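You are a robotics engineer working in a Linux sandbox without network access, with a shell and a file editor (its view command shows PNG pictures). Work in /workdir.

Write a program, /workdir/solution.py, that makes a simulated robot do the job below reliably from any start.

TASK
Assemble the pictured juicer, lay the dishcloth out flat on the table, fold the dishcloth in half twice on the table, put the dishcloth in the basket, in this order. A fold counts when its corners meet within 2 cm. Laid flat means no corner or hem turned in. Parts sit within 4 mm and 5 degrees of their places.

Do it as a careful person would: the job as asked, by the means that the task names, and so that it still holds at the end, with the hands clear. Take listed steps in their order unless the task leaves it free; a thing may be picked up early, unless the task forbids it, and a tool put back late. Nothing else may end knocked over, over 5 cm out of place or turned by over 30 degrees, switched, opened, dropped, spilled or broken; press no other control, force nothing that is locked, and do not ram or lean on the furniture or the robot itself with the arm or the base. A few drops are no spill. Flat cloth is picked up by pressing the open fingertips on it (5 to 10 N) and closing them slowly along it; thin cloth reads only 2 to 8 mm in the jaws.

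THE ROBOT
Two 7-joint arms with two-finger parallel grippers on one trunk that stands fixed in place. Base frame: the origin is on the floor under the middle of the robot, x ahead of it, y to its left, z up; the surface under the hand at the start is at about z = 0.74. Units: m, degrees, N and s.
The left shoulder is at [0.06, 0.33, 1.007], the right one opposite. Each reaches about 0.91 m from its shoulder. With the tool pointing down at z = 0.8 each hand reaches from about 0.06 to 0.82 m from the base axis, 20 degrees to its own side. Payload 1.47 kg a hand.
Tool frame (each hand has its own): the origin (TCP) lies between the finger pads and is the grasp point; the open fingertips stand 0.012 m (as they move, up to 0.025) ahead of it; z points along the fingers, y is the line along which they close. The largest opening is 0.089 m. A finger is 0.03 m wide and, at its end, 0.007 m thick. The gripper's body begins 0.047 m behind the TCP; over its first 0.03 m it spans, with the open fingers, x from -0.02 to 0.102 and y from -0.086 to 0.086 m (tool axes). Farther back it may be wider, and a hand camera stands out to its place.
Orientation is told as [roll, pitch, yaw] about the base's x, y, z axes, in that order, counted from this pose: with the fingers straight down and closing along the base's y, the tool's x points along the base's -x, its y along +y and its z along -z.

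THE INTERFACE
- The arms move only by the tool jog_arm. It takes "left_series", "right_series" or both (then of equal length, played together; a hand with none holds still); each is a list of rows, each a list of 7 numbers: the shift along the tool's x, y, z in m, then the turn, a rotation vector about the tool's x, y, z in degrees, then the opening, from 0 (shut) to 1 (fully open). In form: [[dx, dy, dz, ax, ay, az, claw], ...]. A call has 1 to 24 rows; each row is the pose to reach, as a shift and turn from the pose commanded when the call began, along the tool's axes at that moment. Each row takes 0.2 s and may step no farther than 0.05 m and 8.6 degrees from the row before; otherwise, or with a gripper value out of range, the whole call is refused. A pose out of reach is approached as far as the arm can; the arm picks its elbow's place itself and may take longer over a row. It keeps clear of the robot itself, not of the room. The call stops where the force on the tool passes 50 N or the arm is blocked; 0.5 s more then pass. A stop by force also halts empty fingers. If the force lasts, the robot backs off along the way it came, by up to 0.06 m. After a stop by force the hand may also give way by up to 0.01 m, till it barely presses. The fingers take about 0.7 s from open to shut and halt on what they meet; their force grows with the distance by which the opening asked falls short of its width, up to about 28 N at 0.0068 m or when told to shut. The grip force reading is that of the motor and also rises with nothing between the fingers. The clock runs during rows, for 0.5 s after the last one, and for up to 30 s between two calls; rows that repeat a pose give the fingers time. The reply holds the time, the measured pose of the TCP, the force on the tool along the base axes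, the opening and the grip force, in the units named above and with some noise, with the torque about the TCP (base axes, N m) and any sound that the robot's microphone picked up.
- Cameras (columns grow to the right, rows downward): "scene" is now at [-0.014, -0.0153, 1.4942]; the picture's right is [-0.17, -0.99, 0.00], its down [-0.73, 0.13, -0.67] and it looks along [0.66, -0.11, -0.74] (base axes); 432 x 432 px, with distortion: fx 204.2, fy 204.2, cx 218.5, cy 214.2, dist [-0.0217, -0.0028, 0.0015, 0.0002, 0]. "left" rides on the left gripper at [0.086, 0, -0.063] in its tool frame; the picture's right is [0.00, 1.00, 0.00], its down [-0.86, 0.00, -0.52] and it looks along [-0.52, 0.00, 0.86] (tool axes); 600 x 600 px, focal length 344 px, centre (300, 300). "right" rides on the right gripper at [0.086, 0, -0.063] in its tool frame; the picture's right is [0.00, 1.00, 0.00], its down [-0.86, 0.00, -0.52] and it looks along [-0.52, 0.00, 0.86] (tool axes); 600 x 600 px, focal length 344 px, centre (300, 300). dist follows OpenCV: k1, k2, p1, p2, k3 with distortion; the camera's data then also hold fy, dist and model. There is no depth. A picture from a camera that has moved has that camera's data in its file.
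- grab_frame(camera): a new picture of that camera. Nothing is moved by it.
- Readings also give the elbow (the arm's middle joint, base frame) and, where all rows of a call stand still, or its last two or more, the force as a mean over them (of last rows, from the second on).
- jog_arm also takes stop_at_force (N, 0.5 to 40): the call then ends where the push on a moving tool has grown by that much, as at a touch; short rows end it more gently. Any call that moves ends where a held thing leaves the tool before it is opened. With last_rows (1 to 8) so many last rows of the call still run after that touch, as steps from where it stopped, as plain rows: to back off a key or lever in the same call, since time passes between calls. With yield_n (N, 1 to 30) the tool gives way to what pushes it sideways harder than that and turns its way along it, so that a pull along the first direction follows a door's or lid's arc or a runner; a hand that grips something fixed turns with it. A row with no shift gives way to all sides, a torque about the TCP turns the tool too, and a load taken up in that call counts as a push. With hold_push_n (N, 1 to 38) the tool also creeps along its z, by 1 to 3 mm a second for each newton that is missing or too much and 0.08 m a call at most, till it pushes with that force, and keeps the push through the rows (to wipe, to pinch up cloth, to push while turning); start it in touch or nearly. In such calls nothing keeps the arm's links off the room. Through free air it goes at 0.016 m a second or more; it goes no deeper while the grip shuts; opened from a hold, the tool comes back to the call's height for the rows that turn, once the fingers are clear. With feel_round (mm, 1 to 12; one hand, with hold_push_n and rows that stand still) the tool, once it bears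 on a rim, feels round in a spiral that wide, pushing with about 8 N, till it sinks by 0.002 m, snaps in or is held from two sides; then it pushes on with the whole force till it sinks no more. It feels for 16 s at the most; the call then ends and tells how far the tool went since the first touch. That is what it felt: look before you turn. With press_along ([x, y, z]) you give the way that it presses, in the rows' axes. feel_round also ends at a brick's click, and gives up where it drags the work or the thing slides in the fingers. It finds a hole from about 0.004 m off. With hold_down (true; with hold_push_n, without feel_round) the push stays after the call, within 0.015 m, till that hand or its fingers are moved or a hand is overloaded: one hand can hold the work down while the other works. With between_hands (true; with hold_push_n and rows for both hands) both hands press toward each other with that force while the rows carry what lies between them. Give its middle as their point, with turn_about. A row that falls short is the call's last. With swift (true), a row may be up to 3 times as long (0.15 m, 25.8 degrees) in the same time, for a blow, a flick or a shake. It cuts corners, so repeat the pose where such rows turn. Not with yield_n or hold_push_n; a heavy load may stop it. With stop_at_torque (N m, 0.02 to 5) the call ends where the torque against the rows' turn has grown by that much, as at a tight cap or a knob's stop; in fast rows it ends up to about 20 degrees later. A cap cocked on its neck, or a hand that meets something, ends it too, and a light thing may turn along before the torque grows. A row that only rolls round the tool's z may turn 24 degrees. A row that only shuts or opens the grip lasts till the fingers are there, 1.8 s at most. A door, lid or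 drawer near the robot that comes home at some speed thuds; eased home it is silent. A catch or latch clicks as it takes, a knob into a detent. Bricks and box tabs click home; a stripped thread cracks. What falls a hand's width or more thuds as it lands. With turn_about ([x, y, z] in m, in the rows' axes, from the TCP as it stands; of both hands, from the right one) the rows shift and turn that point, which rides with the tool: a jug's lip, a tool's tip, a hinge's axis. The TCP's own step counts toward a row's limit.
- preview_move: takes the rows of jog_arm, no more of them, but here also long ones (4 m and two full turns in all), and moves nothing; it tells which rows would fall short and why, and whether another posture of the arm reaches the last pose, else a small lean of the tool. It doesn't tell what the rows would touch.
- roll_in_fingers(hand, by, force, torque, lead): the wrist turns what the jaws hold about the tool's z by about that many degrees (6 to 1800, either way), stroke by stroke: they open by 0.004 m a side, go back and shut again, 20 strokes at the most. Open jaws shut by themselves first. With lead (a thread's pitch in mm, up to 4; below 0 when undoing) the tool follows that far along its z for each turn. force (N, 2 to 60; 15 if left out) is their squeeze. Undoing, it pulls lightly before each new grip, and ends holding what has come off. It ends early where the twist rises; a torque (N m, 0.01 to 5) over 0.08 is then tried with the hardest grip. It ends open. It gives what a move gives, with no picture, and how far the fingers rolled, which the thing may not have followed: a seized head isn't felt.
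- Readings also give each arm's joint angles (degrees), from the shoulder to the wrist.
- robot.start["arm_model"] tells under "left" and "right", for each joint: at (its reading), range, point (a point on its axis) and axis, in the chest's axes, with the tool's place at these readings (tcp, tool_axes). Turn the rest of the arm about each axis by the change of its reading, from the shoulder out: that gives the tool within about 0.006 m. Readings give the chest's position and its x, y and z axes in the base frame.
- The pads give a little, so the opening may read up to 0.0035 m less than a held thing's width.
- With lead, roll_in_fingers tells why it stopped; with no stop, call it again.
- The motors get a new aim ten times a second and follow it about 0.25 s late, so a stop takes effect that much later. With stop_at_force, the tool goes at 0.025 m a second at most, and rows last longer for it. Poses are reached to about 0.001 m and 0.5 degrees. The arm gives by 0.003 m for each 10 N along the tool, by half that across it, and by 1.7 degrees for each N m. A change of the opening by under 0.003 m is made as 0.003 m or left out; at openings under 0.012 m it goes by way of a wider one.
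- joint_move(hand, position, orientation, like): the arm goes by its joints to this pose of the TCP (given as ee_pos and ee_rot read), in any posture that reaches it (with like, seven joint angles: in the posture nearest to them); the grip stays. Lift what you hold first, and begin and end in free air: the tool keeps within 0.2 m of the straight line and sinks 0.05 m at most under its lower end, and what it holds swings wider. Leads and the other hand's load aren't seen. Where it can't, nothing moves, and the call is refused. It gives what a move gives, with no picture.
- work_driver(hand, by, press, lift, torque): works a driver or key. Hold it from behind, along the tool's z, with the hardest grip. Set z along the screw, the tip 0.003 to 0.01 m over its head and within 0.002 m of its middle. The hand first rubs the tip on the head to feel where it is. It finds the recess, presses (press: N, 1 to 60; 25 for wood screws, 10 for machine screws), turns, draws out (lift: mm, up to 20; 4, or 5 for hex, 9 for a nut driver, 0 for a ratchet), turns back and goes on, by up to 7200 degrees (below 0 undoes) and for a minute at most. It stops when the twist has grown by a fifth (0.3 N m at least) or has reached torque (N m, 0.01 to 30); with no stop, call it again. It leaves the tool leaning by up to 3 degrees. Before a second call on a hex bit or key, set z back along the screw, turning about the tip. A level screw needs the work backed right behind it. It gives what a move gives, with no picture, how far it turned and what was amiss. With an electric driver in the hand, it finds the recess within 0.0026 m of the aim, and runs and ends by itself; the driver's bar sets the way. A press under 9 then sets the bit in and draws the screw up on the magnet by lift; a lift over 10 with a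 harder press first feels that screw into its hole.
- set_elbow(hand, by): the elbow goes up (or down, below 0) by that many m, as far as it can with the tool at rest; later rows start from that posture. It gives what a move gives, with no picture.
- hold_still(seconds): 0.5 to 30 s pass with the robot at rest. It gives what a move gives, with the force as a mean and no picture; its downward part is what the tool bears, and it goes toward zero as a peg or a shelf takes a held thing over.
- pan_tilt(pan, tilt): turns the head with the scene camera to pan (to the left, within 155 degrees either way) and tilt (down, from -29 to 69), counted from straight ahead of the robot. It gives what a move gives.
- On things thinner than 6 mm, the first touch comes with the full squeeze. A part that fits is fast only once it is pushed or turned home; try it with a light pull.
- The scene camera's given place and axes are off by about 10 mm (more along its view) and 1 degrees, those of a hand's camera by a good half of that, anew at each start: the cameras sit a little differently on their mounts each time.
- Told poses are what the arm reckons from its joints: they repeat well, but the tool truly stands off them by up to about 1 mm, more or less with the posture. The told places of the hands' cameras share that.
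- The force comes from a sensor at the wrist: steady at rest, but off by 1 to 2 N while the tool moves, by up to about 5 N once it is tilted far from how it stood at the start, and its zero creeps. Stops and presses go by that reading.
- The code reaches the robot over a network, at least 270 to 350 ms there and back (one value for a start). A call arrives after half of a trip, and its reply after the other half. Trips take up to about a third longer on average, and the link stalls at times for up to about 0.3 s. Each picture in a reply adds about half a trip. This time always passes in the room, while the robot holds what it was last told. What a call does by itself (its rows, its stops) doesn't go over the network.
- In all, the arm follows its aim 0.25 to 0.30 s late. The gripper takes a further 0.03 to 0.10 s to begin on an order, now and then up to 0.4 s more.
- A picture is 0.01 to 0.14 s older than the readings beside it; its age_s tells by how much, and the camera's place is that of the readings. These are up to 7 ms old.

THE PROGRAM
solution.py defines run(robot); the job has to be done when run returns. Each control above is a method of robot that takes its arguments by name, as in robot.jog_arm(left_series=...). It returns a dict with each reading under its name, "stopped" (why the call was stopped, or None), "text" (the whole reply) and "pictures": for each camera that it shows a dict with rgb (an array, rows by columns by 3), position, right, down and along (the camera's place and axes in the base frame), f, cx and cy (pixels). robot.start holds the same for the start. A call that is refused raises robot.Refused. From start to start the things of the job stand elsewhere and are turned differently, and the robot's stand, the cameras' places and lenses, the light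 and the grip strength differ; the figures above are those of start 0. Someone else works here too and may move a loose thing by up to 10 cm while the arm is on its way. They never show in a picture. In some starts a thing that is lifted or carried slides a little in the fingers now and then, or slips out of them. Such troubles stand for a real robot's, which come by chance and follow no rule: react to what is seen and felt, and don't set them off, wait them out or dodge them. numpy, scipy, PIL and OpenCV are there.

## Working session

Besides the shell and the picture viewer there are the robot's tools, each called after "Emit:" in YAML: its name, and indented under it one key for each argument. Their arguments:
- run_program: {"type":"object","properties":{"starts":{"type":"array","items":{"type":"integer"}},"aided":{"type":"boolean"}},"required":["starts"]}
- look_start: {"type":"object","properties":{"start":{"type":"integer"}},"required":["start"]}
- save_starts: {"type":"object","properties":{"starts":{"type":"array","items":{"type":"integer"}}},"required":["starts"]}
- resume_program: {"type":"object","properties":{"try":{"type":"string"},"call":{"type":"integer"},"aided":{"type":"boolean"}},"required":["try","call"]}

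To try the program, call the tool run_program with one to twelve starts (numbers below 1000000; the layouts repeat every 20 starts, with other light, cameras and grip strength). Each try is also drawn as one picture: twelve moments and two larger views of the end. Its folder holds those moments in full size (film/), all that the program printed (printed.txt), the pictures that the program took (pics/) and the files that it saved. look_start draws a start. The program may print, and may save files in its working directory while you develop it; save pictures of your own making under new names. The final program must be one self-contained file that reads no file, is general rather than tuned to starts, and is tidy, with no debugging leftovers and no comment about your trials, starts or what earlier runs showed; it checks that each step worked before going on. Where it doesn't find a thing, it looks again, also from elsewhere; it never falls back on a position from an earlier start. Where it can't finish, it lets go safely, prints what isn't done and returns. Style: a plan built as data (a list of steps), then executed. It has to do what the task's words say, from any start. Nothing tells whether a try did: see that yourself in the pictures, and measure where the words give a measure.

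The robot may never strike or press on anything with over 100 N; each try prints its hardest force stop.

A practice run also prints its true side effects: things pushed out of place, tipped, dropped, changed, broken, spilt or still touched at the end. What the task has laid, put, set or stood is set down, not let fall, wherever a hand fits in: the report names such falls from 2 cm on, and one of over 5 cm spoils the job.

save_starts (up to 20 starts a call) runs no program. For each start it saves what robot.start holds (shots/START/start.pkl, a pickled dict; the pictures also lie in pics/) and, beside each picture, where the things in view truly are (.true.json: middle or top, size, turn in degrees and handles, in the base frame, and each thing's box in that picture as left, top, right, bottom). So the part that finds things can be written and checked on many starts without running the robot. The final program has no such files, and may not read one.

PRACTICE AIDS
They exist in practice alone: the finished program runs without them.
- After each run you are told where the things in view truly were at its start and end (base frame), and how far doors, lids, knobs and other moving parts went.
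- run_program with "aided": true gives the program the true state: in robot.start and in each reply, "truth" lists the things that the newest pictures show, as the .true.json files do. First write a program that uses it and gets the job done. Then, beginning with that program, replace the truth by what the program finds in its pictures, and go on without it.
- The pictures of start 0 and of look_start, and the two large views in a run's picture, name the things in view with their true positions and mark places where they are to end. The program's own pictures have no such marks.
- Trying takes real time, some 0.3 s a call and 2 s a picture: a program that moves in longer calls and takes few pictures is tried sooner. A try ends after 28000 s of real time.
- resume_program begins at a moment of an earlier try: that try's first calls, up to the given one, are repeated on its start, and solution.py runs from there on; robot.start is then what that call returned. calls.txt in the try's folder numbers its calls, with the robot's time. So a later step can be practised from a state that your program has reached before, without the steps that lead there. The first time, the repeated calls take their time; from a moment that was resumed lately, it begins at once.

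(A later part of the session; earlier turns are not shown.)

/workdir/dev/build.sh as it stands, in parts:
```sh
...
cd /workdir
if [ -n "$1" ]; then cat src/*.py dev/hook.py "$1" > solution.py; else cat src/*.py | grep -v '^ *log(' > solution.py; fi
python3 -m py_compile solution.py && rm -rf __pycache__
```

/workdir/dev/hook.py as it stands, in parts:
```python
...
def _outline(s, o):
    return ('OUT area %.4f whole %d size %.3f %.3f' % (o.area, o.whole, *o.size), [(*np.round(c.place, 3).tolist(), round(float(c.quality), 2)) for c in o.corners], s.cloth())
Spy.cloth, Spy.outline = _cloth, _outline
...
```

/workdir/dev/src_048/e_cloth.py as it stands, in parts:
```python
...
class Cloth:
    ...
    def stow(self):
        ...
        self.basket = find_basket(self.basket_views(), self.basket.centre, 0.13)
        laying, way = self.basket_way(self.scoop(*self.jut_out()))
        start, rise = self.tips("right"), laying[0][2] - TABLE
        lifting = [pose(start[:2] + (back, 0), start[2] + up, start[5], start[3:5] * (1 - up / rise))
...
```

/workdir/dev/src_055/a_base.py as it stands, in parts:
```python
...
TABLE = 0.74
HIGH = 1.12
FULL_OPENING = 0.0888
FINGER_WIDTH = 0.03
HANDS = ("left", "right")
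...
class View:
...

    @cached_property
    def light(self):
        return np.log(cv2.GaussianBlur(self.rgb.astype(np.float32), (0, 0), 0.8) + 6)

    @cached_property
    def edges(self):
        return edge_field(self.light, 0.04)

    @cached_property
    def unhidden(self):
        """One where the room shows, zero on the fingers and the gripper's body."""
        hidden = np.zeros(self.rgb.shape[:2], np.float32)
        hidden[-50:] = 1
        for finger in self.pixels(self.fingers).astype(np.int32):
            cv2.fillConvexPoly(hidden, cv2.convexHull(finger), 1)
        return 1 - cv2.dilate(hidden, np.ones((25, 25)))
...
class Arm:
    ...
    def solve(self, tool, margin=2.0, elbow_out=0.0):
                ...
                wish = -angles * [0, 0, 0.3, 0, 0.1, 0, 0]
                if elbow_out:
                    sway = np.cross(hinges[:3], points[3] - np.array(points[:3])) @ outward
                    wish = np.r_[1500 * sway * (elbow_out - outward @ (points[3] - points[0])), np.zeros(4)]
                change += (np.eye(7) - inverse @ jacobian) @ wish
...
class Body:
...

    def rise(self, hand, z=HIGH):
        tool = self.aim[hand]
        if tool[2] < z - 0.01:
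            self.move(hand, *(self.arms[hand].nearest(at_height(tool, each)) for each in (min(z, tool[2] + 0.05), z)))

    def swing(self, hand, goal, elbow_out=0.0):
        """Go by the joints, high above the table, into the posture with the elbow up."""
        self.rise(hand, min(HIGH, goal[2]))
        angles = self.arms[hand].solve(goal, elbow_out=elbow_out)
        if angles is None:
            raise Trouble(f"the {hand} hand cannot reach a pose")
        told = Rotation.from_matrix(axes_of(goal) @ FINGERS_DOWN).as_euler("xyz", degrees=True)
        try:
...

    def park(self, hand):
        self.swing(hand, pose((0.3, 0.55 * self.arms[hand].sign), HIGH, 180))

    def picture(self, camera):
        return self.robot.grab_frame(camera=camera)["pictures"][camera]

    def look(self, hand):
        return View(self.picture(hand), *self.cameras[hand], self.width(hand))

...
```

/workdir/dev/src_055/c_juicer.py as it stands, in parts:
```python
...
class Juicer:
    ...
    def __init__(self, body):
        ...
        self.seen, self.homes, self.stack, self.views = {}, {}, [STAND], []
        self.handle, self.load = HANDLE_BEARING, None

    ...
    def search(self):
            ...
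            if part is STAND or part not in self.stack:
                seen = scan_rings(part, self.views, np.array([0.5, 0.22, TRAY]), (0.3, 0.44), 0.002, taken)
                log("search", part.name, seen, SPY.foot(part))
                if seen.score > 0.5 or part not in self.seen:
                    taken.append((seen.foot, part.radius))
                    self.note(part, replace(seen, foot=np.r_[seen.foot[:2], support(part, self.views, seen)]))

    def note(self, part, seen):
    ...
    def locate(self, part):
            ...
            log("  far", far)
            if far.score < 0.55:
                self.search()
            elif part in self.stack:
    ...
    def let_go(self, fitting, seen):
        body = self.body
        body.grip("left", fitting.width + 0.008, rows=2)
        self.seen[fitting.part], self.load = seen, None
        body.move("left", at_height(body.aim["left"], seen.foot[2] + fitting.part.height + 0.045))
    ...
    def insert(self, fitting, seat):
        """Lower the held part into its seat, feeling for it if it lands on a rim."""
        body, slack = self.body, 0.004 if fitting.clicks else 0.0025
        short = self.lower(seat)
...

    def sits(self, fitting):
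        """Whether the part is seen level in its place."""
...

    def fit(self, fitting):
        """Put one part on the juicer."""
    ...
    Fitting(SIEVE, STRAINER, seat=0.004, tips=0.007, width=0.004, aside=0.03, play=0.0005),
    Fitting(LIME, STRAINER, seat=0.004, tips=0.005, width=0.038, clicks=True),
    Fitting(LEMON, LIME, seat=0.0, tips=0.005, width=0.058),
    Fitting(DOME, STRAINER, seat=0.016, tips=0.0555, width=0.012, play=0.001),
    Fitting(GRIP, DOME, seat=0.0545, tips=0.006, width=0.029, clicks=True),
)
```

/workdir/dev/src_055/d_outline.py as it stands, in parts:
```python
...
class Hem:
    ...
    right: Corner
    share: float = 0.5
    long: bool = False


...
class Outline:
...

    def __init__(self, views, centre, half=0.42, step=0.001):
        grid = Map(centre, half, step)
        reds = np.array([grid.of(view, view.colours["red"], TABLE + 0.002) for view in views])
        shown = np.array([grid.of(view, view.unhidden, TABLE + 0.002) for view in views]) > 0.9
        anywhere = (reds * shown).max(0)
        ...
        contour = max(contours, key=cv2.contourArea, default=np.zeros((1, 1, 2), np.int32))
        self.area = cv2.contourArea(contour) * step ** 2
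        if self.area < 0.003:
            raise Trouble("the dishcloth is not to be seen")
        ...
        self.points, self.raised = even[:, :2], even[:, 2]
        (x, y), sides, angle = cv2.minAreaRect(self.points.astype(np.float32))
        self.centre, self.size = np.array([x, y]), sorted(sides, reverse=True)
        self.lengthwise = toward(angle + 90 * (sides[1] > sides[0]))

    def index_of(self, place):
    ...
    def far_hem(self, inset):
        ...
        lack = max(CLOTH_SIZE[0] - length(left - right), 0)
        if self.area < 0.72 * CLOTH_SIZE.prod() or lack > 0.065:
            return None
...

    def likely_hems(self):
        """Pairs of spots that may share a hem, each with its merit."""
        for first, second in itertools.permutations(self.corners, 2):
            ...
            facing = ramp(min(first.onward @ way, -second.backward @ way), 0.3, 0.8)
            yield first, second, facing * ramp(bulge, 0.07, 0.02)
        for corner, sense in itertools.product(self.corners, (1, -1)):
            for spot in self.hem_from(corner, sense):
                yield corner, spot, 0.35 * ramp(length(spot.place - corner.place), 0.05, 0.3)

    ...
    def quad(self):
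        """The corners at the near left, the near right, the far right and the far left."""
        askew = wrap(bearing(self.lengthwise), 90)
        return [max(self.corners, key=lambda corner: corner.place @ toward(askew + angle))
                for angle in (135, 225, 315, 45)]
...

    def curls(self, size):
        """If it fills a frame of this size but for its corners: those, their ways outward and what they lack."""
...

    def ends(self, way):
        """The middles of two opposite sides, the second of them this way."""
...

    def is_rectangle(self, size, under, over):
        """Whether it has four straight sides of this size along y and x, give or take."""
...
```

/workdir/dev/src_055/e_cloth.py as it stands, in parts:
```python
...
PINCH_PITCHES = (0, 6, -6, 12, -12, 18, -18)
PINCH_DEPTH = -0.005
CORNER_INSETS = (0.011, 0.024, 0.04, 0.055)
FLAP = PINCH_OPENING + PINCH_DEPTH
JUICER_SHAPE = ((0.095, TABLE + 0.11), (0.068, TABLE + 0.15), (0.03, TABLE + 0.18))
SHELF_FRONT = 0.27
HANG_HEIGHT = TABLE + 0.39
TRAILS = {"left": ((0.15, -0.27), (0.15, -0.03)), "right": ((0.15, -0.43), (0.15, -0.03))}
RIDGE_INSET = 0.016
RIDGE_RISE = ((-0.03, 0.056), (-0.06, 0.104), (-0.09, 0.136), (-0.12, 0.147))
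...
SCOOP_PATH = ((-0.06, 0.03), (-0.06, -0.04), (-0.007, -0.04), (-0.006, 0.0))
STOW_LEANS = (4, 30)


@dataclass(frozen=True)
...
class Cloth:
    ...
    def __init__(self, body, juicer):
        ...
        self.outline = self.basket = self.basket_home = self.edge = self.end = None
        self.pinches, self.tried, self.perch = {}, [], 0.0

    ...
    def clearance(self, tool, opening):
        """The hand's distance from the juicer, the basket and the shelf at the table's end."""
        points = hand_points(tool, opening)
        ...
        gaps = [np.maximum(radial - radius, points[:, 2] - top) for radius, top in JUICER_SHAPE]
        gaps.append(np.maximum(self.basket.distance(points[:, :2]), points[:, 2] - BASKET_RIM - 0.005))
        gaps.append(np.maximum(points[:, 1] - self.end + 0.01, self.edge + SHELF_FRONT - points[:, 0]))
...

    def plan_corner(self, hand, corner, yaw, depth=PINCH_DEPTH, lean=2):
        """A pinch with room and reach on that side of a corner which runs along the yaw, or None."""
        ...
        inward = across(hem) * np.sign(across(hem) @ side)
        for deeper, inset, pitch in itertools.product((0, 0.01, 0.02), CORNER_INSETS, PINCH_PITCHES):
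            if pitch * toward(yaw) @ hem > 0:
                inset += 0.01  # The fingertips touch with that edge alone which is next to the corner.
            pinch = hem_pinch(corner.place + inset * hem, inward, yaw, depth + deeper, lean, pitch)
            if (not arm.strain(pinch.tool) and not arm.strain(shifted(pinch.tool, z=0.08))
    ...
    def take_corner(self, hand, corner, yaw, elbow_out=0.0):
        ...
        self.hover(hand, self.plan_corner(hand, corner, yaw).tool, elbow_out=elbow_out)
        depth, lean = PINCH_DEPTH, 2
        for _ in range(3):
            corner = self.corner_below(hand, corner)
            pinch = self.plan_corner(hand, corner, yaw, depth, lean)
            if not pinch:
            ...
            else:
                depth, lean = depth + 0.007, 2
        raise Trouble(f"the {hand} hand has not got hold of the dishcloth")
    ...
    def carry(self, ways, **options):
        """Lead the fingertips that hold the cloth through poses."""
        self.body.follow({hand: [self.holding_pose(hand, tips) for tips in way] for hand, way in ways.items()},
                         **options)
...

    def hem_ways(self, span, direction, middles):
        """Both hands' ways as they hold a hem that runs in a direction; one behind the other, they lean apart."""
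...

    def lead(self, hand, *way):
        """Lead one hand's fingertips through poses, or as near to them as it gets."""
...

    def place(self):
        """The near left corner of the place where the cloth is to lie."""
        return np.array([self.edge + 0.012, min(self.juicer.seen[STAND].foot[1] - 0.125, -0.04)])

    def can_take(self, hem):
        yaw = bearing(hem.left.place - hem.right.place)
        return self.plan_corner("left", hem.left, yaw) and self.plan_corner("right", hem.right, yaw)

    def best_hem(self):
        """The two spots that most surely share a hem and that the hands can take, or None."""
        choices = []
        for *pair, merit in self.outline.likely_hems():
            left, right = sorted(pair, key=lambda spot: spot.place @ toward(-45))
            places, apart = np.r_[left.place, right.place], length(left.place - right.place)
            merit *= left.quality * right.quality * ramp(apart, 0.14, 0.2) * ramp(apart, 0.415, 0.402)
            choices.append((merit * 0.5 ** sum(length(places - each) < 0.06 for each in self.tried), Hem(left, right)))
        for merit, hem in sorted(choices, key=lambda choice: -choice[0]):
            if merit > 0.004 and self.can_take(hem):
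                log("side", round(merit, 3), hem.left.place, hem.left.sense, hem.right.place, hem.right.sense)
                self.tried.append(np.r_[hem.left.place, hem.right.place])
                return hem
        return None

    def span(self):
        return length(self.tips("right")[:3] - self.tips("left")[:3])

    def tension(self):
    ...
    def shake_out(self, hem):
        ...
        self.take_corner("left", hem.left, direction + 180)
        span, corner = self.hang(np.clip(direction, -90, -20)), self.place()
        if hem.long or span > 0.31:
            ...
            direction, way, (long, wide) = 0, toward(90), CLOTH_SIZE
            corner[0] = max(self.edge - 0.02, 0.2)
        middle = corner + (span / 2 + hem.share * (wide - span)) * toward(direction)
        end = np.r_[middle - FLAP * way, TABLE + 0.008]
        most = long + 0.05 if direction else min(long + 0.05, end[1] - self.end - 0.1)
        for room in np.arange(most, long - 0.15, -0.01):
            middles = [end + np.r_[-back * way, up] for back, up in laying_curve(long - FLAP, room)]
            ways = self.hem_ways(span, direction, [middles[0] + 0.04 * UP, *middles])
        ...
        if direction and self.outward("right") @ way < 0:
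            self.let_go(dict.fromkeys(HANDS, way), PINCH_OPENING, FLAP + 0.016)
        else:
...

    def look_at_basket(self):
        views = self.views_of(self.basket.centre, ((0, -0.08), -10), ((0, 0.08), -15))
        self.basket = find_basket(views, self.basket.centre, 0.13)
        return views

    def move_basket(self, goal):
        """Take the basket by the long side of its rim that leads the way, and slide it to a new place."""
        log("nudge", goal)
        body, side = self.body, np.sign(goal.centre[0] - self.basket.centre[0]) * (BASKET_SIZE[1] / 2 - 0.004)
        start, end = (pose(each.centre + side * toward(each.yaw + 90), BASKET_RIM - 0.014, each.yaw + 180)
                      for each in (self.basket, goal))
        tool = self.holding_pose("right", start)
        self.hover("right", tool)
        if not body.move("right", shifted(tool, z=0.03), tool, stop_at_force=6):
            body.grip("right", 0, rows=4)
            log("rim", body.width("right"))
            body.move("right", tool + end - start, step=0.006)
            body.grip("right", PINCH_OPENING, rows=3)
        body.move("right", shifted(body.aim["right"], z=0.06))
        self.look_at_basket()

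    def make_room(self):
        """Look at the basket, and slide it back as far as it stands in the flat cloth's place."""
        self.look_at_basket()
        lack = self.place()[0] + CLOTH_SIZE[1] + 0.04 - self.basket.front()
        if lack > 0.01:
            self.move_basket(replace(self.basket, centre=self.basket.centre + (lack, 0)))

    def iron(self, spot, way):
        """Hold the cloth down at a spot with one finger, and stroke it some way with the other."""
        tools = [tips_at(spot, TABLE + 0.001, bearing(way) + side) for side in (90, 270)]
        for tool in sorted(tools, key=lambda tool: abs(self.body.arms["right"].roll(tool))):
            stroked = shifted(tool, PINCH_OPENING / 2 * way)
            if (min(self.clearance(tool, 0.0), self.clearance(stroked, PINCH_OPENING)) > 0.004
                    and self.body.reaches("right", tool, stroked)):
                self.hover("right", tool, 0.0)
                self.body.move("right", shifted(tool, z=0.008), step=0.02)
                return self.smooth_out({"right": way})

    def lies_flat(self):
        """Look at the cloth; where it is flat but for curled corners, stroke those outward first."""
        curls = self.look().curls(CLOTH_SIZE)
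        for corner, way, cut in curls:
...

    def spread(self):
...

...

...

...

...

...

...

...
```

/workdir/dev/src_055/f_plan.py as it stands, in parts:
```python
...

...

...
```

```bash
cd /workdir && cat > /tmp/e1.py <<'EOF'
exec(open('/workdir/dev/ed.py').read())
a=Ed('src/a_base.py')
a.rep("HIGH = 1.12\n","HIGH = 1.12\nCLEAR = TABLE + 0.27\n")
a.cut("    def rise(self","    def swing(self",'''    def rise(self, hand, z=HIGH):
        """Take a hand straight up; if it sticks while still low, try nearer to the table's middle."""
        for aside in (0.0, 0.04, 0.04):
            tool = shifted(self.aim[hand], (math.copysign(aside, 0.4 - self.aim[hand][0]), 0))
            if tool[2] < z - 0.01:
                self.move(hand, tool, *(self.arms[hand].nearest(at_height(tool, each))
                                        for each in (min(z, tool[2] + 0.05), z)))
            if self.aim[hand][2] > min(z, CLEAR) - 0.01:
                return
        raise Trouble(f"the {hand} hand cannot rise")

''')
a.rep('''    def park(self, hand):
        self.swing(hand, pose((0.3, 0.55 * self.arms[hand].sign), HIGH, 180))
''','''    def park(self, hand):
        """Take a hand up, away from the other one and out to its own side."""
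        arm = self.arms[hand]
        self.rise(hand)
        if length(self.aim["left"][:3] - self.aim["right"][:3]) < 0.45:
            self.move(hand, arm.nearest(shifted(self.aim[hand], (0, 0.15 * arm.sign))))
        self.swing(hand, pose((0.3, 0.55 * arm.sign), HIGH, 180))
''')

c=Ed('src/c_juicer.py')
c.rep("seat=0.004, tips=0.005, width=0.038, clicks=True)","seat=0.004, tips=0.005, width=0.038, taper=0.018, clicks=True)")
c.rep("width=0.029, clicks=True)","width=0.029, taper=0.015, clicks=True)")
c.rep("0.004 if fitting.clicks else 0.0025","0.006 if fitting.clicks else 0.0025")
c.rep("self.handle, self.load = HANDLE_BEARING, None","self.handle, self.load, self.farthest = HANDLE_BEARING, None, 0.8")
c.rep('''                seen = scan_rings(part, self.views, np.array([0.5, 0.22, TRAY]), (0.3, 0.44), 0.002, taken)
''','''                seen = scan_rings(part, self.views, np.array([0.5, 0.22, TRAY]), (0.3, 0.44), 0.002, taken)
''')
c.rep('''                if seen.score > 0.5 or part not in self.seen:
                    taken.append((seen.foot, part.radius))
                    self.note(part, replace(seen, foot=np.r_[seen.foot[:2], support(part, self.views, seen)]))
''','''                if self.is_likely(seen, 0.5) or part not in self.seen:
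                    taken.append((seen.foot, part.radius))
                    self.note(part, replace(seen, foot=np.r_[seen.foot[:2], support(part, self.views, seen)]))
        self.farthest = min(self.farthest, max(seen.foot[0] for seen in self.seen.values()) + 0.11)

    def is_likely(self, seen, score):
        """Whether a sighting fits well, and is not of the pictures on the leaflet behind the parts."""
        return seen.score > score and seen.foot[0] < self.farthest
''')
c.rep("            if far.score < 0.55:\n","            if not self.is_likely(far, 0.55):\n")
c.cut("    def sits(self","    def fit(self",'''    def righted(self, part):
        """A picture from above a part; if the strainer shows askew in it, its high side is pressed down first."""
        for _ in range(3):
            view = self.from_above(part)
            seen = fit_rings(STRAINER, [view], self.seen[STRAINER], 5)
            log("   tilt", seen, SPY.foot(STRAINER))
            if length(seen.tilt) < 4.5:
                break
            high = seen.foot + seen.axes @ np.r_[0.054 * unit(across(seen.tilt)), STRAINER.height]
            tool = tips_at(high, high[2], 180 + wrap(bearing(seen.tilt), 180))
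            self.travel(shifted(tool, z=0.02), 0.0)
            self.body.move("left", shifted(tool, z=-0.016), stop_at_force=8, step=0.003)
            self.body.move("left", shifted(tool, z=0.03))
        return view

    def sits(self, fitting):
        """Whether the part is seen in its place."""
        part, goal = fitting.part, self.seen[fitting.base].foot + fitting.seat * UP
        view = self.righted(part) if part in (STRAINER, SIEVE) else self.from_above(part)
        seen = self.seen[part] = fit_rings(part, [view], scan_rings(part, [view], goal, 0.012))
        log("sits", seen, SPY.foot(part))
        if part is CUP:
            self.handle = handle_bearing([view], seen)
        if part in (SIEVE, LIME, LEMON):
            strainer = fit_rings(STRAINER, [view], self.seen[STRAINER])
            log("   strainer", strainer, SPY.foot(STRAINER))
            self.note(STRAINER, strainer)
            goal[:2] = strainer.foot[:2]
        return seen.score > 0.5 and length(seen.foot - goal) < 0.004

''')

d=Ed('src/d_outline.py')
d.rep('''    share: float = 0.5
    long: bool = False
''','''    share: float
    long: bool
''')
d.rep('''    def likely_hems(self):''','''    def hem_between(self, *spots):
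        """The hem that two spots share; the rest of it lies beyond the one that is less of a corner."""
        left, right = sorted(spots, key=lambda spot: spot.place @ toward(-45))
        along, ends = unit(right.place - left.place), [(spot.quality * (not spot.sense)) ** 2 for spot in (left, right)]
        long = np.ptp(self.points @ across(along)) < 0.32 if self.openness > 0.6 else bearing(along) < -70
        return Hem(left, right, ends[1] / sum(ends), long)

    def likely_hems(self):''')
d.rep('"""Pairs of spots that may share a hem, each with its merit."""','"""Stretches of the outline that may be hems, each with its merit."""')
d.rep("yield first, second, facing","yield self.hem_between(first, second), facing")
d.rep("yield corner, spot, 0.35","yield self.hem_between(corner, spot), 0.35")
d.rep('''        self.area = cv2.contourArea(contour) * step ** 2
        if self.area < 0.003:''','''        self.openness = cv2.contourArea(contour) * step ** 2 / CLOTH_SIZE.prod()
        if self.openness < 0.025:''')
d.rep("if self.area < 0.72 * CLOTH_SIZE.prod() or","if self.openness < 0.72 or")
d.cut("    def curls(self","    def ends(self",'''    @cached_property
    def sides(self):
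        return np.roll(self.frame, -1, 0) - self.frame

    @cached_property
    def cuts(self):
        """How far each corner of the frame lies from the outline."""
        return np.linalg.norm(self.points - self.frame[:, None], axis=2).min(1)

    def curls(self):
        """The corners of the frame that it falls short of, their ways outward and what they lack."""
        return [(corner, unit(unit(self.sides[count - 1]) - unit(self.sides[count])), cut)
                for count, (corner, cut) in enumerate(zip(self.frame, self.cuts)) if cut > 0.007]

''')
d.cut("    def is_rectangle(self","@dataclass(frozen=True)\nclass Basket",'''    def fills(self, size, under, over, stray):
        """Whether its frame has this size along y and x, give or take, and it strays no farther from that."""
        with suppress(Trouble):
            excess = np.linalg.norm(self.sides, axis=1).reshape(2, 2) - size
            depths = np.min([(self.points - corner) @ across(unit(side))
                             for corner, side in zip(self.frame, self.sides)], 0)
            log("frame", excess.ravel(), self.cuts, abs(depths).max().round(4))
            return (-np.array(under) < excess).all() and (excess < over).all() and max(*self.cuts, *abs(depths)) < stray
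        return False


''')
d.rep('''        self.centre, self.size = np.array([x, y]), sorted(sides, reverse=True)
        self.lengthwise = toward(angle + 90 * (sides[1] > sides[0]))
''','''        self.centre, self.askew = np.array([x, y]), wrap(angle, 90)
''')
d.rep("(x, y), sides, angle = cv2","(x, y), _, angle = cv2")
d.rep('''        askew = wrap(bearing(self.lengthwise), 90)
        return [max(self.corners, key=lambda corner: corner.place @ toward(askew + angle))''','''        return [max(self.corners, key=lambda corner: corner.place @ toward(self.askew + angle))''')

e=Ed('src/e_cloth.py')
e.rep("FLAP = PINCH_OPENING + PINCH_DEPTH\n","")
e.rep("PINCH_DEPTH = -0.005\n","HEM_DEPTH = -0.005\nTOP_LAYER_DEPTH = 0.014\n")
e.rep("self.pinches, self.tried, self.perch = {}, [], 0.0","self.pinches, self.tried, self.perch, self.depth = {}, [], 0.0, HEM_DEPTH")
e.rep("def plan_corner(self, hand, corner, yaw, depth=PINCH_DEPTH, lean=2):","def plan_corner(self, hand, corner, yaw, deeper=0.0, lean=2):")
e.rep("for deeper, inset, pitch in itertools.product((0, 0.01, 0.02), CORNER_INSETS, PINCH_PITCHES):","for extra, inset, pitch in itertools.product((0, 0.01, 0.02), CORNER_INSETS, PINCH_PITCHES):")
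e.rep("inward, yaw, depth + deeper, lean, pitch)","inward, yaw, self.depth + deeper + extra, lean, pitch)")
e.rep('''        if elbow_out:
            body.swing(hand, body.arms[hand].nearest(at_height(tool, level + 0.05)), elbow_out)
''','''        above = body.arms[hand].nearest(at_height(tool, level + 0.05))
        if elbow_out and body.arms[hand].solve(above, elbow_out=elbow_out) is not None:
            body.swing(hand, above, elbow_out)
''')
e.rep("depth, lean = PINCH_DEPTH, 2","deeper, lean = 0.0, 2")
e.rep("pinch = self.plan_corner(hand, corner, yaw, depth, lean)","pinch = self.plan_corner(hand, corner, yaw, deeper, lean)")
e.rep("depth, lean = depth + 0.007, 2","deeper, lean = deeper + 0.007, 2")
e.cut("        self.body.follow({hand: [self.holding_pose","    def hem_ways",'''        tools = {hand: [self.holding_pose(hand, tips) for tips in way] for hand, way in ways.items()}
        self.body.follow(tools, **options)
        stopped = str(self.body.reading["stopped"])
        if not all(map(self.holds, ways)) or "left the tool" in stopped:
            raise Trouble("the dishcloth has slipped from a hand")
        miss = max(length(self.body.tool(hand)[:3] - way[-1][:3]) for hand, way in tools.items())
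        if "blocked" in stopped or "passed its limit" in stopped or (miss > 0.03 and "stop_at_force" not in options):
            raise Trouble("a hand is held up with the dishcloth")

''')
e.cut("    def place(self","    def span(self",'''    def place(self):
        """The near left corner of the place where the cloth is to lie."""
        return np.array([max(self.edge + 0.012, CLEAR_OF_ARMS), min(self.juicer.seen[STAND].foot[1] - 0.125, -0.04)])

    def can_take(self, hem):
        """Whether both hands reach their spots, with the left one clear of the right arm."""
        yaw = bearing(hem.left.place - hem.right.place)
        left, right = (spot.place - self.body.arms["right"].points[0, :2] for spot in (hem.left, hem.right))
        return (length(left) > 0.2 and left @ across(unit(right)) > 0.055
                and self.plan_corner("left", hem.left, yaw) and self.plan_corner("right", hem.right, yaw))

    def best_hem(self):
        """The two spots that most surely share a hem and that the hands can take, or None."""
        choices = []
        for hem, merit in self.outline.likely_hems():
            places, apart = np.r_[hem.left.place, hem.right.place], length(hem.left.place - hem.right.place)
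            merit *= hem.left.quality * hem.right.quality * ramp(apart, 0.19, 0.22) * ramp(apart, 0.415, 0.402)
            choices.append((merit * 0.5 ** sum(length(places - each) < 0.06 for each in self.tried), hem))
        for merit, hem in sorted(choices, key=lambda choice: -choice[0]):
            if merit > 0.02 and self.can_take(hem):
                log("side", round(merit, 3), hem.left.place, hem.left.sense, hem.right.place, hem.right.sense, hem.share, hem.long)
                self.tried.append(np.r_[hem.left.place, hem.right.place])
                return hem
        return None

''')
e.rep("HANG_HEIGHT = TABLE + 0.39\n","HANG_HEIGHT = TABLE + 0.39\nCLEAR_OF_ARMS = 0.25\n")
e.rep("span, corner = self.hang(np.clip(direction, -90, -20)), self.place()","span, corner, flap = self.hang(np.clip(direction, -90, -20)), self.place(), PINCH_OPENING + self.depth")
e.rep("            corner[0] = max(self.edge - 0.02, 0.2)\n","            corner = max(self.edge - 0.02, CLEAR_OF_ARMS), min(self.juicer.seen[STAND].foot[1] - 0.155, -0.04)\n")
e.rep("middle - FLAP * way","middle - flap * way"); e.rep("long - FLAP, room","long - flap, room"); e.rep("PINCH_OPENING, FLAP + 0.016)","PINCH_OPENING, flap + 0.016)")
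e.cut("    def look_at_basket(self","    def iron(self",'''    def look_at_basket(self):
        views = self.views_of(self.basket.centre, ((0, -0.08), -10), ((0, 0.08), -15))
        self.basket = find_basket(views, self.basket.centre, 0.13)
        return views

    def check_basket(self):
        """Look at the basket; if somebody has moved it, it belongs there now."""
        last = self.basket
        views = self.look_at_basket()
        if length(self.basket.centre - last.centre) > 0.03:
            self.basket_home = replace(self.basket_home,
                                       centre=self.basket_home.centre + self.basket.centre - last.centre)
        return views

    def move_basket(self, goal):
        """Take the basket by the near side of its rim and slide it, until it is seen in a new place."""
        body, arm = self.body, self.body.arms["right"]
        for _ in range(3):
            if length(self.basket.centre - goal.centre) < 0.014 and abs(self.basket.yaw - goal.yaw) < 7:
                return
            log("nudge", goal)
            ends = [pose(each.centre - (BASKET_SIZE[1] / 2 - 0.004) * toward(each.yaw + 90), BASKET_RIM - 0.014,
                         each.yaw + 180) for each in (self.basket, goal)]
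            lean = max((self.holding_pose("right", tips)[3:5] for tips in ends), key=length)
            start, end = (tips_at(tips, tips[2], tips[5], lean) for tips in ends)
            self.hover("right", start, RIM_OPENING)
            if not body.move("right", shifted(start, z=0.03), start, stop_at_force=6):
                body.grip("right", 0, rows=4)
                log("rim", body.width("right"))
                body.move("right", *np.linspace(start, end, 9), step=0.006)
                body.grip("right", RIM_OPENING, rows=3)
            body.move("right", shifted(body.aim["right"], z=0.06))
            self.look_at_basket()

    def make_room(self):
        """Look at the basket, and slide it back as far as it stands where the cloth is to be worked."""
        self.check_basket()
        lack = max(self.place()[0] + CLOTH_SIZE[1] + 0.04, self.edge + CLOTH_SIZE[0] + 0.012) - self.basket.front()
        if lack > 0.014:
            self.move_basket(replace(self.basket, centre=self.basket.centre + (lack + 0.004, 0)))

''')
e.rep("STOW_LEANS = (4, 30)\n","STOW_LEANS = (4, 30)\nRIM_OPENING = 0.034\n")
e.rep("body, arm = self.body, self.body.arms[\"right\"]\n        for _ in range(3):\n            if length(self.basket","body = self.body\n        for _ in range(3):\n            if length(self.basket")
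e.cut("    def lies_flat(self","    # Folding",'''    def lies_flat(self):
        """Whether the cloth is seen flat in its place; if it is but for curled corners, those are stroked out."""
        if self.look().fills(CLOTH_SIZE, 0.012, 0.011, 0.03) and self.outline.curls():
            for corner, way, cut in self.outline.curls():
                log("iron", corner, cut)
                self.iron(corner - min(2 * cut + 0.014, 0.05) * way, way)
            self.look()
        outline, middle = self.outline, self.place() + CLOTH_SIZE[::-1] / (2, -2)
        return (outline.fills(CLOTH_SIZE, 0.012, 0.011, 0.0088) and outline.points[:, 0].min() > self.edge - 0.012
                and abs(outline.askew) < 20 and length(outline.centre - middle) < 0.08 and self.ridge_pinches())

    def spread(self):
        """Shake the cloth out until it is seen to lie flat.

        The far long hem is preferred: laid down at the near side, it is turned over and can be stroked flat.
        Where that gets nowhere, the cloth lies double; then its top layer is taken, in the end by one hand.
        """
        stalls, openness = 0, 0.0
        for count in range(14):
            self.make_room()
            if self.lies_flat():
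                return
            stalled = abs(self.outline.openness - openness) < 0.05 and openness < 0.7
            stalls, openness = (stalls + 1) % 3 * stalled, self.outline.openness
            self.depth = TOP_LAYER_DEPTH if stalls else HEM_DEPTH
            hem = self.outline.far_hem(0.03 + 0.012 * ((count + 2) % 3))
            log("far", stalls, hem and (hem.left.place, hem.right.place, hem.share, bool(self.can_take(hem))))
            if not (hem and self.can_take(hem)):
                hem = stalls < 2 and self.best_hem()
            try:
                self.shake_out(hem) if hem else self.draw_out()
            except Trouble:
                log("SLIP", sys.exc_info()[1])
                self.put_down()
        raise Trouble("the dishcloth does not lie flat")

''')
e.cut("    def fold_lengthwise(self","        if not self.pinch(pinches):",'''    def ridge_pinches(self):
        """Pinches at both ends of the flat cloth's middle line; none unless there is room for them."""
        left, right = self.outline.ends(toward(-90))
        along = unit(right - left)
        tools = {hand: tips_at(spot, TABLE, bearing(-along), opening=PINCH_OPENING)
                 for hand, spot in (("right", right - RIDGE_INSET * along), ("left", left + RIDGE_INSET * along))}
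        if all(self.clearance(tool, PINCH_OPENING) > 0.004 and self.body.reaches(hand, tool)
               for hand, tool in tools.items()):
            return {hand: Pinch(tool, np.zeros(2)) for hand, tool in tools.items()}
        return {}

    def fold_lengthwise(self):
        """Pinch up the middle line with both hands, let the halves hang and lay them down together."""
        pinches = self.ridge_pinches()
        yaw = pinches["right"].tool[5]
        away = toward(yaw - 90)
        for hand, pinch in pinches.items():
            self.hover(hand, pinch.tool)
            if not self.outline.shows_in(self.body.look(hand)):
                raise Trouble("the dishcloth has moved")
''')
e.rep('''[pose(spot + out * away, TABLE + up, yaw) for out, up in path]
                        for hand, spot in spots.items()}''','''[pose(pinch.tool[:2] + out * away, TABLE + up, yaw) for out, up in path]
                        for hand, pinch in pinches.items()}''')
e.rep("is_rectangle(CLOTH_SIZE / (1, 2), (0.016, 0.014), (0.012, 0.008))","fills(CLOTH_SIZE / (1, 2), (0.018, 0.014), (0.012, 0.009), 0.024)")
e.rep("is_rectangle((CLOTH_SIZE[1] / 2, long), 0.016, 0.012)","fills((CLOTH_SIZE[1] / 2, long), 0.016, 0.012, 0.024)")
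e.rep("is_rectangle(CLOTH_SIZE[::-1] / 2, (0.014, 0.016), (0.014, 0.008))","fills(CLOTH_SIZE[::-1] / 2, (0.014, 0.016), (0.014, 0.009), 0.02)")
e.cut("    def fetch_basket(self","    def stow(self",'''    def fetch_basket(self):
        """Look at the basket, and draw it near and straight enough for the hand to work in it."""
        self.check_basket()
        x, y = self.basket.centre
        self.move_basket(Basket(np.array([min(x, STOW_PLACE), y]), min(self.basket.yaw, STOW_YAW)))

    def return_basket(self):
        """Slide the basket back to where it belongs."""
        self.move_basket(self.basket_home)
        if length(self.basket.centre - self.basket_home.centre) > 0.04 or abs(self.basket.yaw - self.basket_home.yaw) > 24:
            raise Trouble("the basket does not stand in its place")

''')
e.rep("RIM_OPENING = 0.034\n","STOW_PLACE = 0.74\nSTOW_YAW = -100\nRIM_OPENING = 0.034\n")
f=Ed('src/f_plan.py')
f.rep('''        Step("take the hands clear"''','''        Step("put the basket back", cloth.return_basket, cloth.put_down),
        Step("take the hands clear"''')
f.rep("(Trouble, robot.Refused))","(Trouble, ValueError, robot.Refused))")
h=Ed('dev/hook.py')
h.rep("'OUT area %.4f whole %d size %.3f %.3f' % (o.area, o.whole, *o.size)","'OUT area %.4f whole %d askew %.0f' % (o.openness * CLOTH_SIZE.prod(), o.whole, o.askew)")
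EOF
python3 /tmp/e1.py && dev/build.sh dev/x16.py && grep -n "\.area\|FLAP\|PINCH_DEPTH\|is_rectangle\|lengthwise\b\|\.size\b" src/*.py; cat dev/env.py; cat dev/looks.py | head -40
```

```text
src/e_cloth.py:457:    def fold_lengthwise(self):
src/e_cloth.py:568:            lengthwise, way = (toward(self.basket.yaw + angle) for angle in (0, 0.55 * pitch))
src/e_cloth.py:569:            end = self.basket.centre + (0.08 - depth) * lengthwise - (pitch / 2000, 0)
src/e_cloth.py:572:                          pitch * across(way) - np.interp(up, (0, 0.13), STOW_LEANS) * lengthwise)
src/f_plan.py:25:        Step("fold the dishcloth once", cloth.fold_lengthwise, cloth.put_down, back_to=SPREAD),
import glob, json, os, pickle, sys, time
for _f in sorted(glob.glob('/workdir/src/*.py')): exec(compile(open(_f).read(),_f,'exec'))
def log(*a): pass
class SPY:
    foot=staticmethod(lambda p:None)
np.set_printoptions(precision=4,suppress=True,linewidth=170)
def load(f):
    p={k:(np.array(v) if isinstance(v,list) else v) for k,v in json.load(open(f[:-4]+'.json')).items()}
    p['rgb']=np.ascontiguousarray(cv2.imread(f)[:,:,::-1]); return p
def files(d,h): return [f for f in sorted(glob.glob(d+f'/pics/*_{h}.png'),key=lambda s:int(os.path.basename(s).split('_')[0])) if not os.path.basename(f).startswith('000_')]
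def camera(d,h,n=5):
    if os.path.exists(d+'/cameras.pkl'):
        c=pickle.load(open(d+'/cameras.pkl','rb'))
        if h in c: return c[h]
    c=f'/workdir/dev/cache/{os.path.basename(d)}_{h}.pkl'
    if not os.path.exists(c):
        pics=[load(f) for f in files(d,h)[:n]]; pickle.dump((fit_mount(pics),colour_cast(pics)),open(c,'wb'))
    return pickle.load(open(c,'rb'))
def views(d,h):
    c=camera(d,h); return [View(load(f),*c) for f in files(d,h)]
def sheet(ims,out='/workdir/v/m.png',cols=4,size=None):
    ims=[np.ascontiguousarray(i if i.ndim==3 else np.dstack([i]*3)).astype(np.uint8) for i in ims]
    if size: ims=[cv2.resize(i,(size,int(size*i.shape[0]/i.shape[1])),interpolation=cv2.INTER_AREA if size<i.shape[1] else cv2.INTER_CUBIC) for i in ims]
    H=max(i.shape[0] for i in ims); W=max(i.shape[1] for i in ims)
    ims=[np.pad(i,((0,H-i.shape[0]),(0,W-i.shape[1]),(0,0))) for i in ims]
    cols=min(cols,len(ims))
    while len(ims)%cols: ims.append(ims[0]*0)
    cv2.imwrite(out,np.vstack([np.hstack(ims[i:i+cols]) for i in range(0,len(ims),cols)])[:,:,::-1])
NAMES={'stand':'juicer stand','cup':'juice cup','strainer':'pip strainer','sieve':'pulp sieve','lime':'lime cone','lemon':'lemon cone','dome':'dust dome','grip':'dome grip'}
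def true_foot(t):
    c=np.array([*t['centre'][:2],t['foot_top_z'][0]])
    if t['name']=='juice cup': c[:2]-=0.018*toward(t['yaw'])
    return c

def truth0(d):
    T={}
    for n,tr,*_ in pickle.load(open(d+'/truth.pkl','rb')):
        for t in tr: T.setdefault(t['name'],t)
    return T
KEY={p:NAMES[p.name.split()[0]] for p in PARTS}
if os.path.exists('/workdir/v/m.png'): os.remove('/workdir/v/m.png')
def draw_outline(O,view,half=0.25,step=0.0012,truth=None,centre=None):
    g=Map(O.centre if centre is None else centre,half,step); im=np.clip(g.of(view,view.rgb,0.742)[::-1,::-1]*1.25,0,255).astype(np.uint8).copy()
    P=lambda p:tuple(int(round(v)) for v in (g.xy.shape[0]-1-(np.array(p[:2])-g.origin)/g.step)[::-1])
    for p,r in zip(O.points,O.raised): cv2.circle(im,P(p),0,(255,255,0) if r<0.004 else (0,0,255),-1)
    for c in O.corners:
        cv2.line(im,P(c.place),P(c.place+.03*c.onward),(0,255,0),1); cv2.line(im,P(c.place),P(c.place+.03*c.backward),(255,255,255),1); cv2.putText(im,'%.2f'%c.quality,P(c.place),0,.5,(0,0,0),2)
    for i,c in enumerate(truth or []): cv2.circle(im,P(c),3,(0,255,255),1)
    return im
"""looks.py RUN [starts]: top-down crop of every look() of the right camera"""
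exec(open('/workdir/dev/env.py').read())
import re
run=int(sys.argv[1]); ims=[]; sel=[a for a in sys.argv[2:] if a.isdigit()]; last=[int(a) for a in sys.argv[2:] if a[0]=='-']
for d in sorted(glob.glob(f'/workdir/runs/{run:03d}_start*')):
    if sel and d.split('start')[1] not in sel: continue
    F=files(d,'right'); cam=camera(d,'right'); k=0; idx=[]
    for l in open(d+'/log.txt'):
        if 'pic right' in l: k+=1; n=re.match(r'  #(\d+)',l)[1]
        if l.startswith('look'): idx.append((k-1,n))
    off=len(F)-k
    for i,n in (idx[last[0]:] if last else idx):
        V=[View(load(F[j+off]),*cam) for j in (i-1,i)]
        try: O=Outline(V,(0.45,-0.3))
        except Trouble: continue
        half=max(0.13,O.size[0]*0.6); im=draw_outline(O,V[0],half=half,step=half/200)
        cv2.putText(im,'%s @%s %.3f %.3fx%.3f'%(d.split('start')[1],n,O.area,*O.size),(5,16),0,.6,(255,255,255),2); ims.append(im)
sheet(ims,cols=5 if len(ims)>8 else 4,size=300 if len(ims)>8 else 340)
```

```bash
cd /workdir && cat > /tmp/e2.py <<'EOF'
exec(open('/workdir/dev/ed.py').read())
d=Ed('src/d_outline.py')
d.rep("def __init__(self, views, centre, half=0.42, step=0.001):","def __init__(self, views, centre, half=0.42, step=0.001, z=TABLE + 0.002):")
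d.rep('view.colours["red"], TABLE + 0.002) for','view.colours["red"], z) for')
d.rep('view.unhidden, TABLE + 0.002) for','view.unhidden, z) for')
e=Ed('src/e_cloth.py')
e.rep("gaps.append(np.maximum(self.basket.distance(points[:, :2]), points[:, 2] - BASKET_RIM - 0.005))",
      "gaps.append(np.maximum(abs(self.basket.distance(points[:, :2]) + 0.008) - 0.008,\n                               points[:, 2] - BASKET_RIM - 0.005))")
e.rep("the juicer, the basket and the shelf","the juicer, the basket's wall and the shelf")
e.rep('''    def lead(self, hand''','''    def recover(self):
        """Let go of the cloth and see how it lies."""
        self.put_down()
        self.look()

    def lead(self, hand''')
e.cut("    def lies_flat(self","    def spread(self",'''    def is_flat(self):
        """Whether the cloth was last seen flat, and where the hands can fold it."""
        outline, middle = self.outline, self.place() + CLOTH_SIZE[::-1] / (2, -2)
        return (outline.fills(CLOTH_SIZE, 0.012, 0.011, 0.0088) and outline.points[:, 0].min() > self.edge - 0.012
                and abs(outline.askew) < 20 and length(outline.centre - middle) < 0.08 and self.ridge_pinches())

    def iron_corners(self):
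        """If the cloth lies flat but for curled corners, stroke those outward and look again."""
        if self.outline.fills(CLOTH_SIZE, 0.012, 0.011, 0.03) and self.outline.curls():
            for corner, way, cut in self.outline.curls():
                log("iron", corner, cut)
                self.iron(corner - min(2 * cut + 0.014, 0.05) * way, way)
            self.look()

''')
e.rep('''            if self.lies_flat():
                return
''','''            self.look()
            self.iron_corners()
            if self.is_flat():
                return
''')
e.rep('''        if not self.look().fills(CLOTH_SIZE / (1, 2), (0.018, 0.014), (0.012, 0.009), 0.024):
            raise Trouble("the corners of the first fold do not meet")
''','''        self.look()
        if not self.is_strip():
            raise Trouble("the corners of the first fold do not meet")

    def is_strip(self):
        """Whether the cloth was last seen neatly folded once, lying either way."""
        measures = np.array([CLOTH_SIZE / (1, 2), (0.018, 0.014), (0.012, 0.009)])
        return self.outline.fills(*measures, 0.024) or self.outline.fills(*measures[:, ::-1], 0.024)
''')
e.cut("    def turn_to_edge(self","    def scoop(self",'''    def lane(self):
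        """Where the folded cloth is to meet the table's edge, beside the base, and the way that it runs from there."""
        brink = np.array([self.edge, max(BESIDE_BASE, self.end + 0.083)])
        return brink, unit((CLOTH_SIZE[0], max(brink[1], self.end + 0.11) - brink[1]))

    def is_in_lane(self):
        """Whether the strip was last seen straight, with one end at the table's edge."""
        if not self.outline.fills(CLOTH_SIZE[::-1] / (2, 1), 0.016, 0.012, 0.024):
            return False
        (tail, head), (brink, way) = self.outline.ends(toward(180)), self.lane()
        return length(head - brink) < 0.05 and unit(tail - head) @ way > 0.98

    def turn_to_edge(self):
        """Lead the strip's right end to the table's edge, and then its other end straight behind that."""
        brink, way = self.lane()
        if length(self.outline.sides[0]) > CLOTH_SIZE[1] or length(self.outline.ends(-way)[1] - brink) > 0.05:
            tail, head = self.outline.ends(toward(-90) if length(self.outline.sides[0]) > CLOTH_SIZE[1] else -way)
            self.slide(head, unit(head - tail), brink - 0.018 * way, -way)
            self.outline.centre = brink + (CLOTH_SIZE[0] / 2, 0.03)
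            self.look()
        for _ in range(3):
            far_right, far_left = (corner.place for corner in self.outline.quad[2:])
            self.slide((far_left + far_right) / 2, across(unit(far_right - far_left)),
                       brink + (CLOTH_SIZE[0] - 0.012) * way, way)
            self.look()
            if self.is_in_lane():
                return
        raise Trouble("the dishcloth does not lie straight at the table's edge")

    def jut_out(self):
        """Pull the near end over the table's edge, in the lane if it is far off that; tell where the ends are then."""
        (tail, head), (brink, onward) = self.outline.ends(toward(180)), self.lane()
        way = unit(head - tail)
        meets = head + way * (self.edge - head[0]) / way[0]
        if abs(meets[1] - brink[1]) < 0.015 and -way @ onward > 0.98:
            brink, onward = meets, -way
        log("jut", tail, head, meets, brink)
        self.slide(head, way, brink - OVERHANG * onward, -onward)
        return brink + (length(head - tail) - OVERHANG) * onward, brink - OVERHANG * onward

''')
e.rep("        self.turn_to_edge()\n        tail, head = self.jut_out()","        tail, head = self.jut_out()")
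e.rep('''        if not self.look().fills(CLOTH_SIZE[::-1] / 2, (0.014, 0.016), (0.014, 0.009), 0.02):
            raise Trouble("the corners of the second fold do not meet")
''','''        self.look()
        if not self.is_packet():
            raise Trouble("the corners of the second fold do not meet")

    def is_packet(self):
        """Whether the cloth was last seen neatly folded twice, and clear of the basket."""
        return (self.outline.fills(CLOTH_SIZE[::-1] / 2, (0.014, 0.016), (0.014, 0.009), 0.02)
                and self.basket.distance(self.outline.points).min() > 0)
''')
e.rep('''        ends = self.jut_out()
        self.fetch_basket()
        laying, way, _ = self.basket_way(self.scoop(*ends))
''','''        laying, way = self.basket_way(self.scoop(*self.jut_out()))
''')
e.rep("return [shifted(poses[0], z=0.045), *poses], way, pitch","return [shifted(poses[0], z=0.045), *poses], way")
e.rep("self.outline = Outline(self.look_at_basket(), self.basket.centre)","self.outline = Outline(self.check_basket(), self.basket.centre, z=BASKET_FLOOR + 0.003)")
e.rep('''        log("stowed", self.basket.distance(self.outline.points).max())
''','''        log("stowed", self.basket.distance(self.outline.points).max(), self.outline.fills(CLOTH_SIZE / 2, 1, 1, 1))
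''')
f=Ed('src/f_plan.py')
f.cut('SPREAD = "lay','def run(robot)','''SETBACKS = 6


@dataclass(frozen=True)
class Step:
    """An action that raises Trouble unless it has worked, and how to recover from that.

    After a trouble, work goes on with the last step that finds things as it needs them.
    """
    goal: str
    action: Callable
    recover: Callable
    ready: Callable = lambda: True


def make_plan(body, juicer, cloth):
    return [
        Step("find the juicer's parts", juicer.search, juicer.put_back),
        Step("true up the left camera", juicer.true_up, juicer.put_back),
        *(Step(f"fit the {fitting.part.name}", partial(juicer.fit, fitting), juicer.put_back) for fitting in FITTINGS),
        Step("find the dishcloth and the basket", cloth.search, juicer.put_back),
        Step("lay the dishcloth out flat", cloth.spread, cloth.put_down),
        Step("fold the dishcloth once", cloth.fold_lengthwise, cloth.recover, cloth.is_flat),
        Step("turn the dishcloth to the table's edge", cloth.turn_to_edge, cloth.recover, cloth.is_strip),
        Step("fold the dishcloth again", cloth.fold_across, cloth.recover, cloth.is_in_lane),
        Step("draw the basket near", cloth.fetch_basket, cloth.recover, cloth.is_packet),
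        Step("put the dishcloth in the basket", cloth.stow, cloth.recover, cloth.is_packet),
        Step("slide the basket back", cloth.return_basket, cloth.put_down),
        Step("take the hands clear", partial(body.park, "right"), cloth.put_down),
    ]


def execute(plan, troubles):
    """Work through the steps; tell which are not done."""
    count, setbacks = 0, 0
    while count < len(plan) and setbacks <= SETBACKS:
        step = plan[count]
        try:
            log("STEP", step.goal)
            step.action()
            count += 1
        except troubles as trouble:
            print(f"could not {step.goal}: {trouble}")
            log("TROUBLE", trouble)
            setbacks += 1
            with suppress(*troubles):
                step.recover()
            while not plan[count].ready():
                count -= 1
    return [step.goal for step in plan[count:]]


''')
EOF
python3 /tmp/e2.py && dev/build.sh dev/x16.py && grep -n "jut" runs/055_start*/log.txt | cut -c1-150
```

```text
runs/055_start81/log.txt:699:jut [ 0.7047 -0.5304] [ 0.309  -0.5377]
runs/055_start81/log.txt:731:jut [ 0.5088 -0.5358] [ 0.309  -0.5408]
runs/055_start82/log.txt:427:jut [ 0.6561 -0.5263] [ 0.257  -0.5393]
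runs/055_start82/log.txt:459:jut [ 0.4576 -0.534 ] [ 0.257  -0.5412]
runs/055_start88/log.txt:715:jut [ 0.557  -0.5291] [ 0.159  -0.5351]
runs/055_start91/log.txt:545:jut [ 0.5559 -0.5288] [ 0.159  -0.5405]
runs/055_start91/log.txt:577:jut [ 0.3588 -0.5371] [ 0.159  -0.5466]
runs/055_start93/log.txt:499:jut [ 0.604  -0.4909] [ 0.209 -0.525]
runs/055_start93/log.txt:531:jut [ 0.4064 -0.5108] [ 0.209 -0.531]
runs/055_start94/log.txt:470:jut [ 0.6561 -0.5322] [ 0.257  -0.5351]
runs/055_start94/log.txt:502:jut [ 0.4568 -0.535 ] [ 0.257 -0.538]
runs/055_start96/log.txt:556:jut [ 0.7082 -0.5296] [ 0.307  -0.5352]
runs/055_start96/log.txt:588:jut [ 0.5056 -0.5344] [ 0.307  -0.5388]
```

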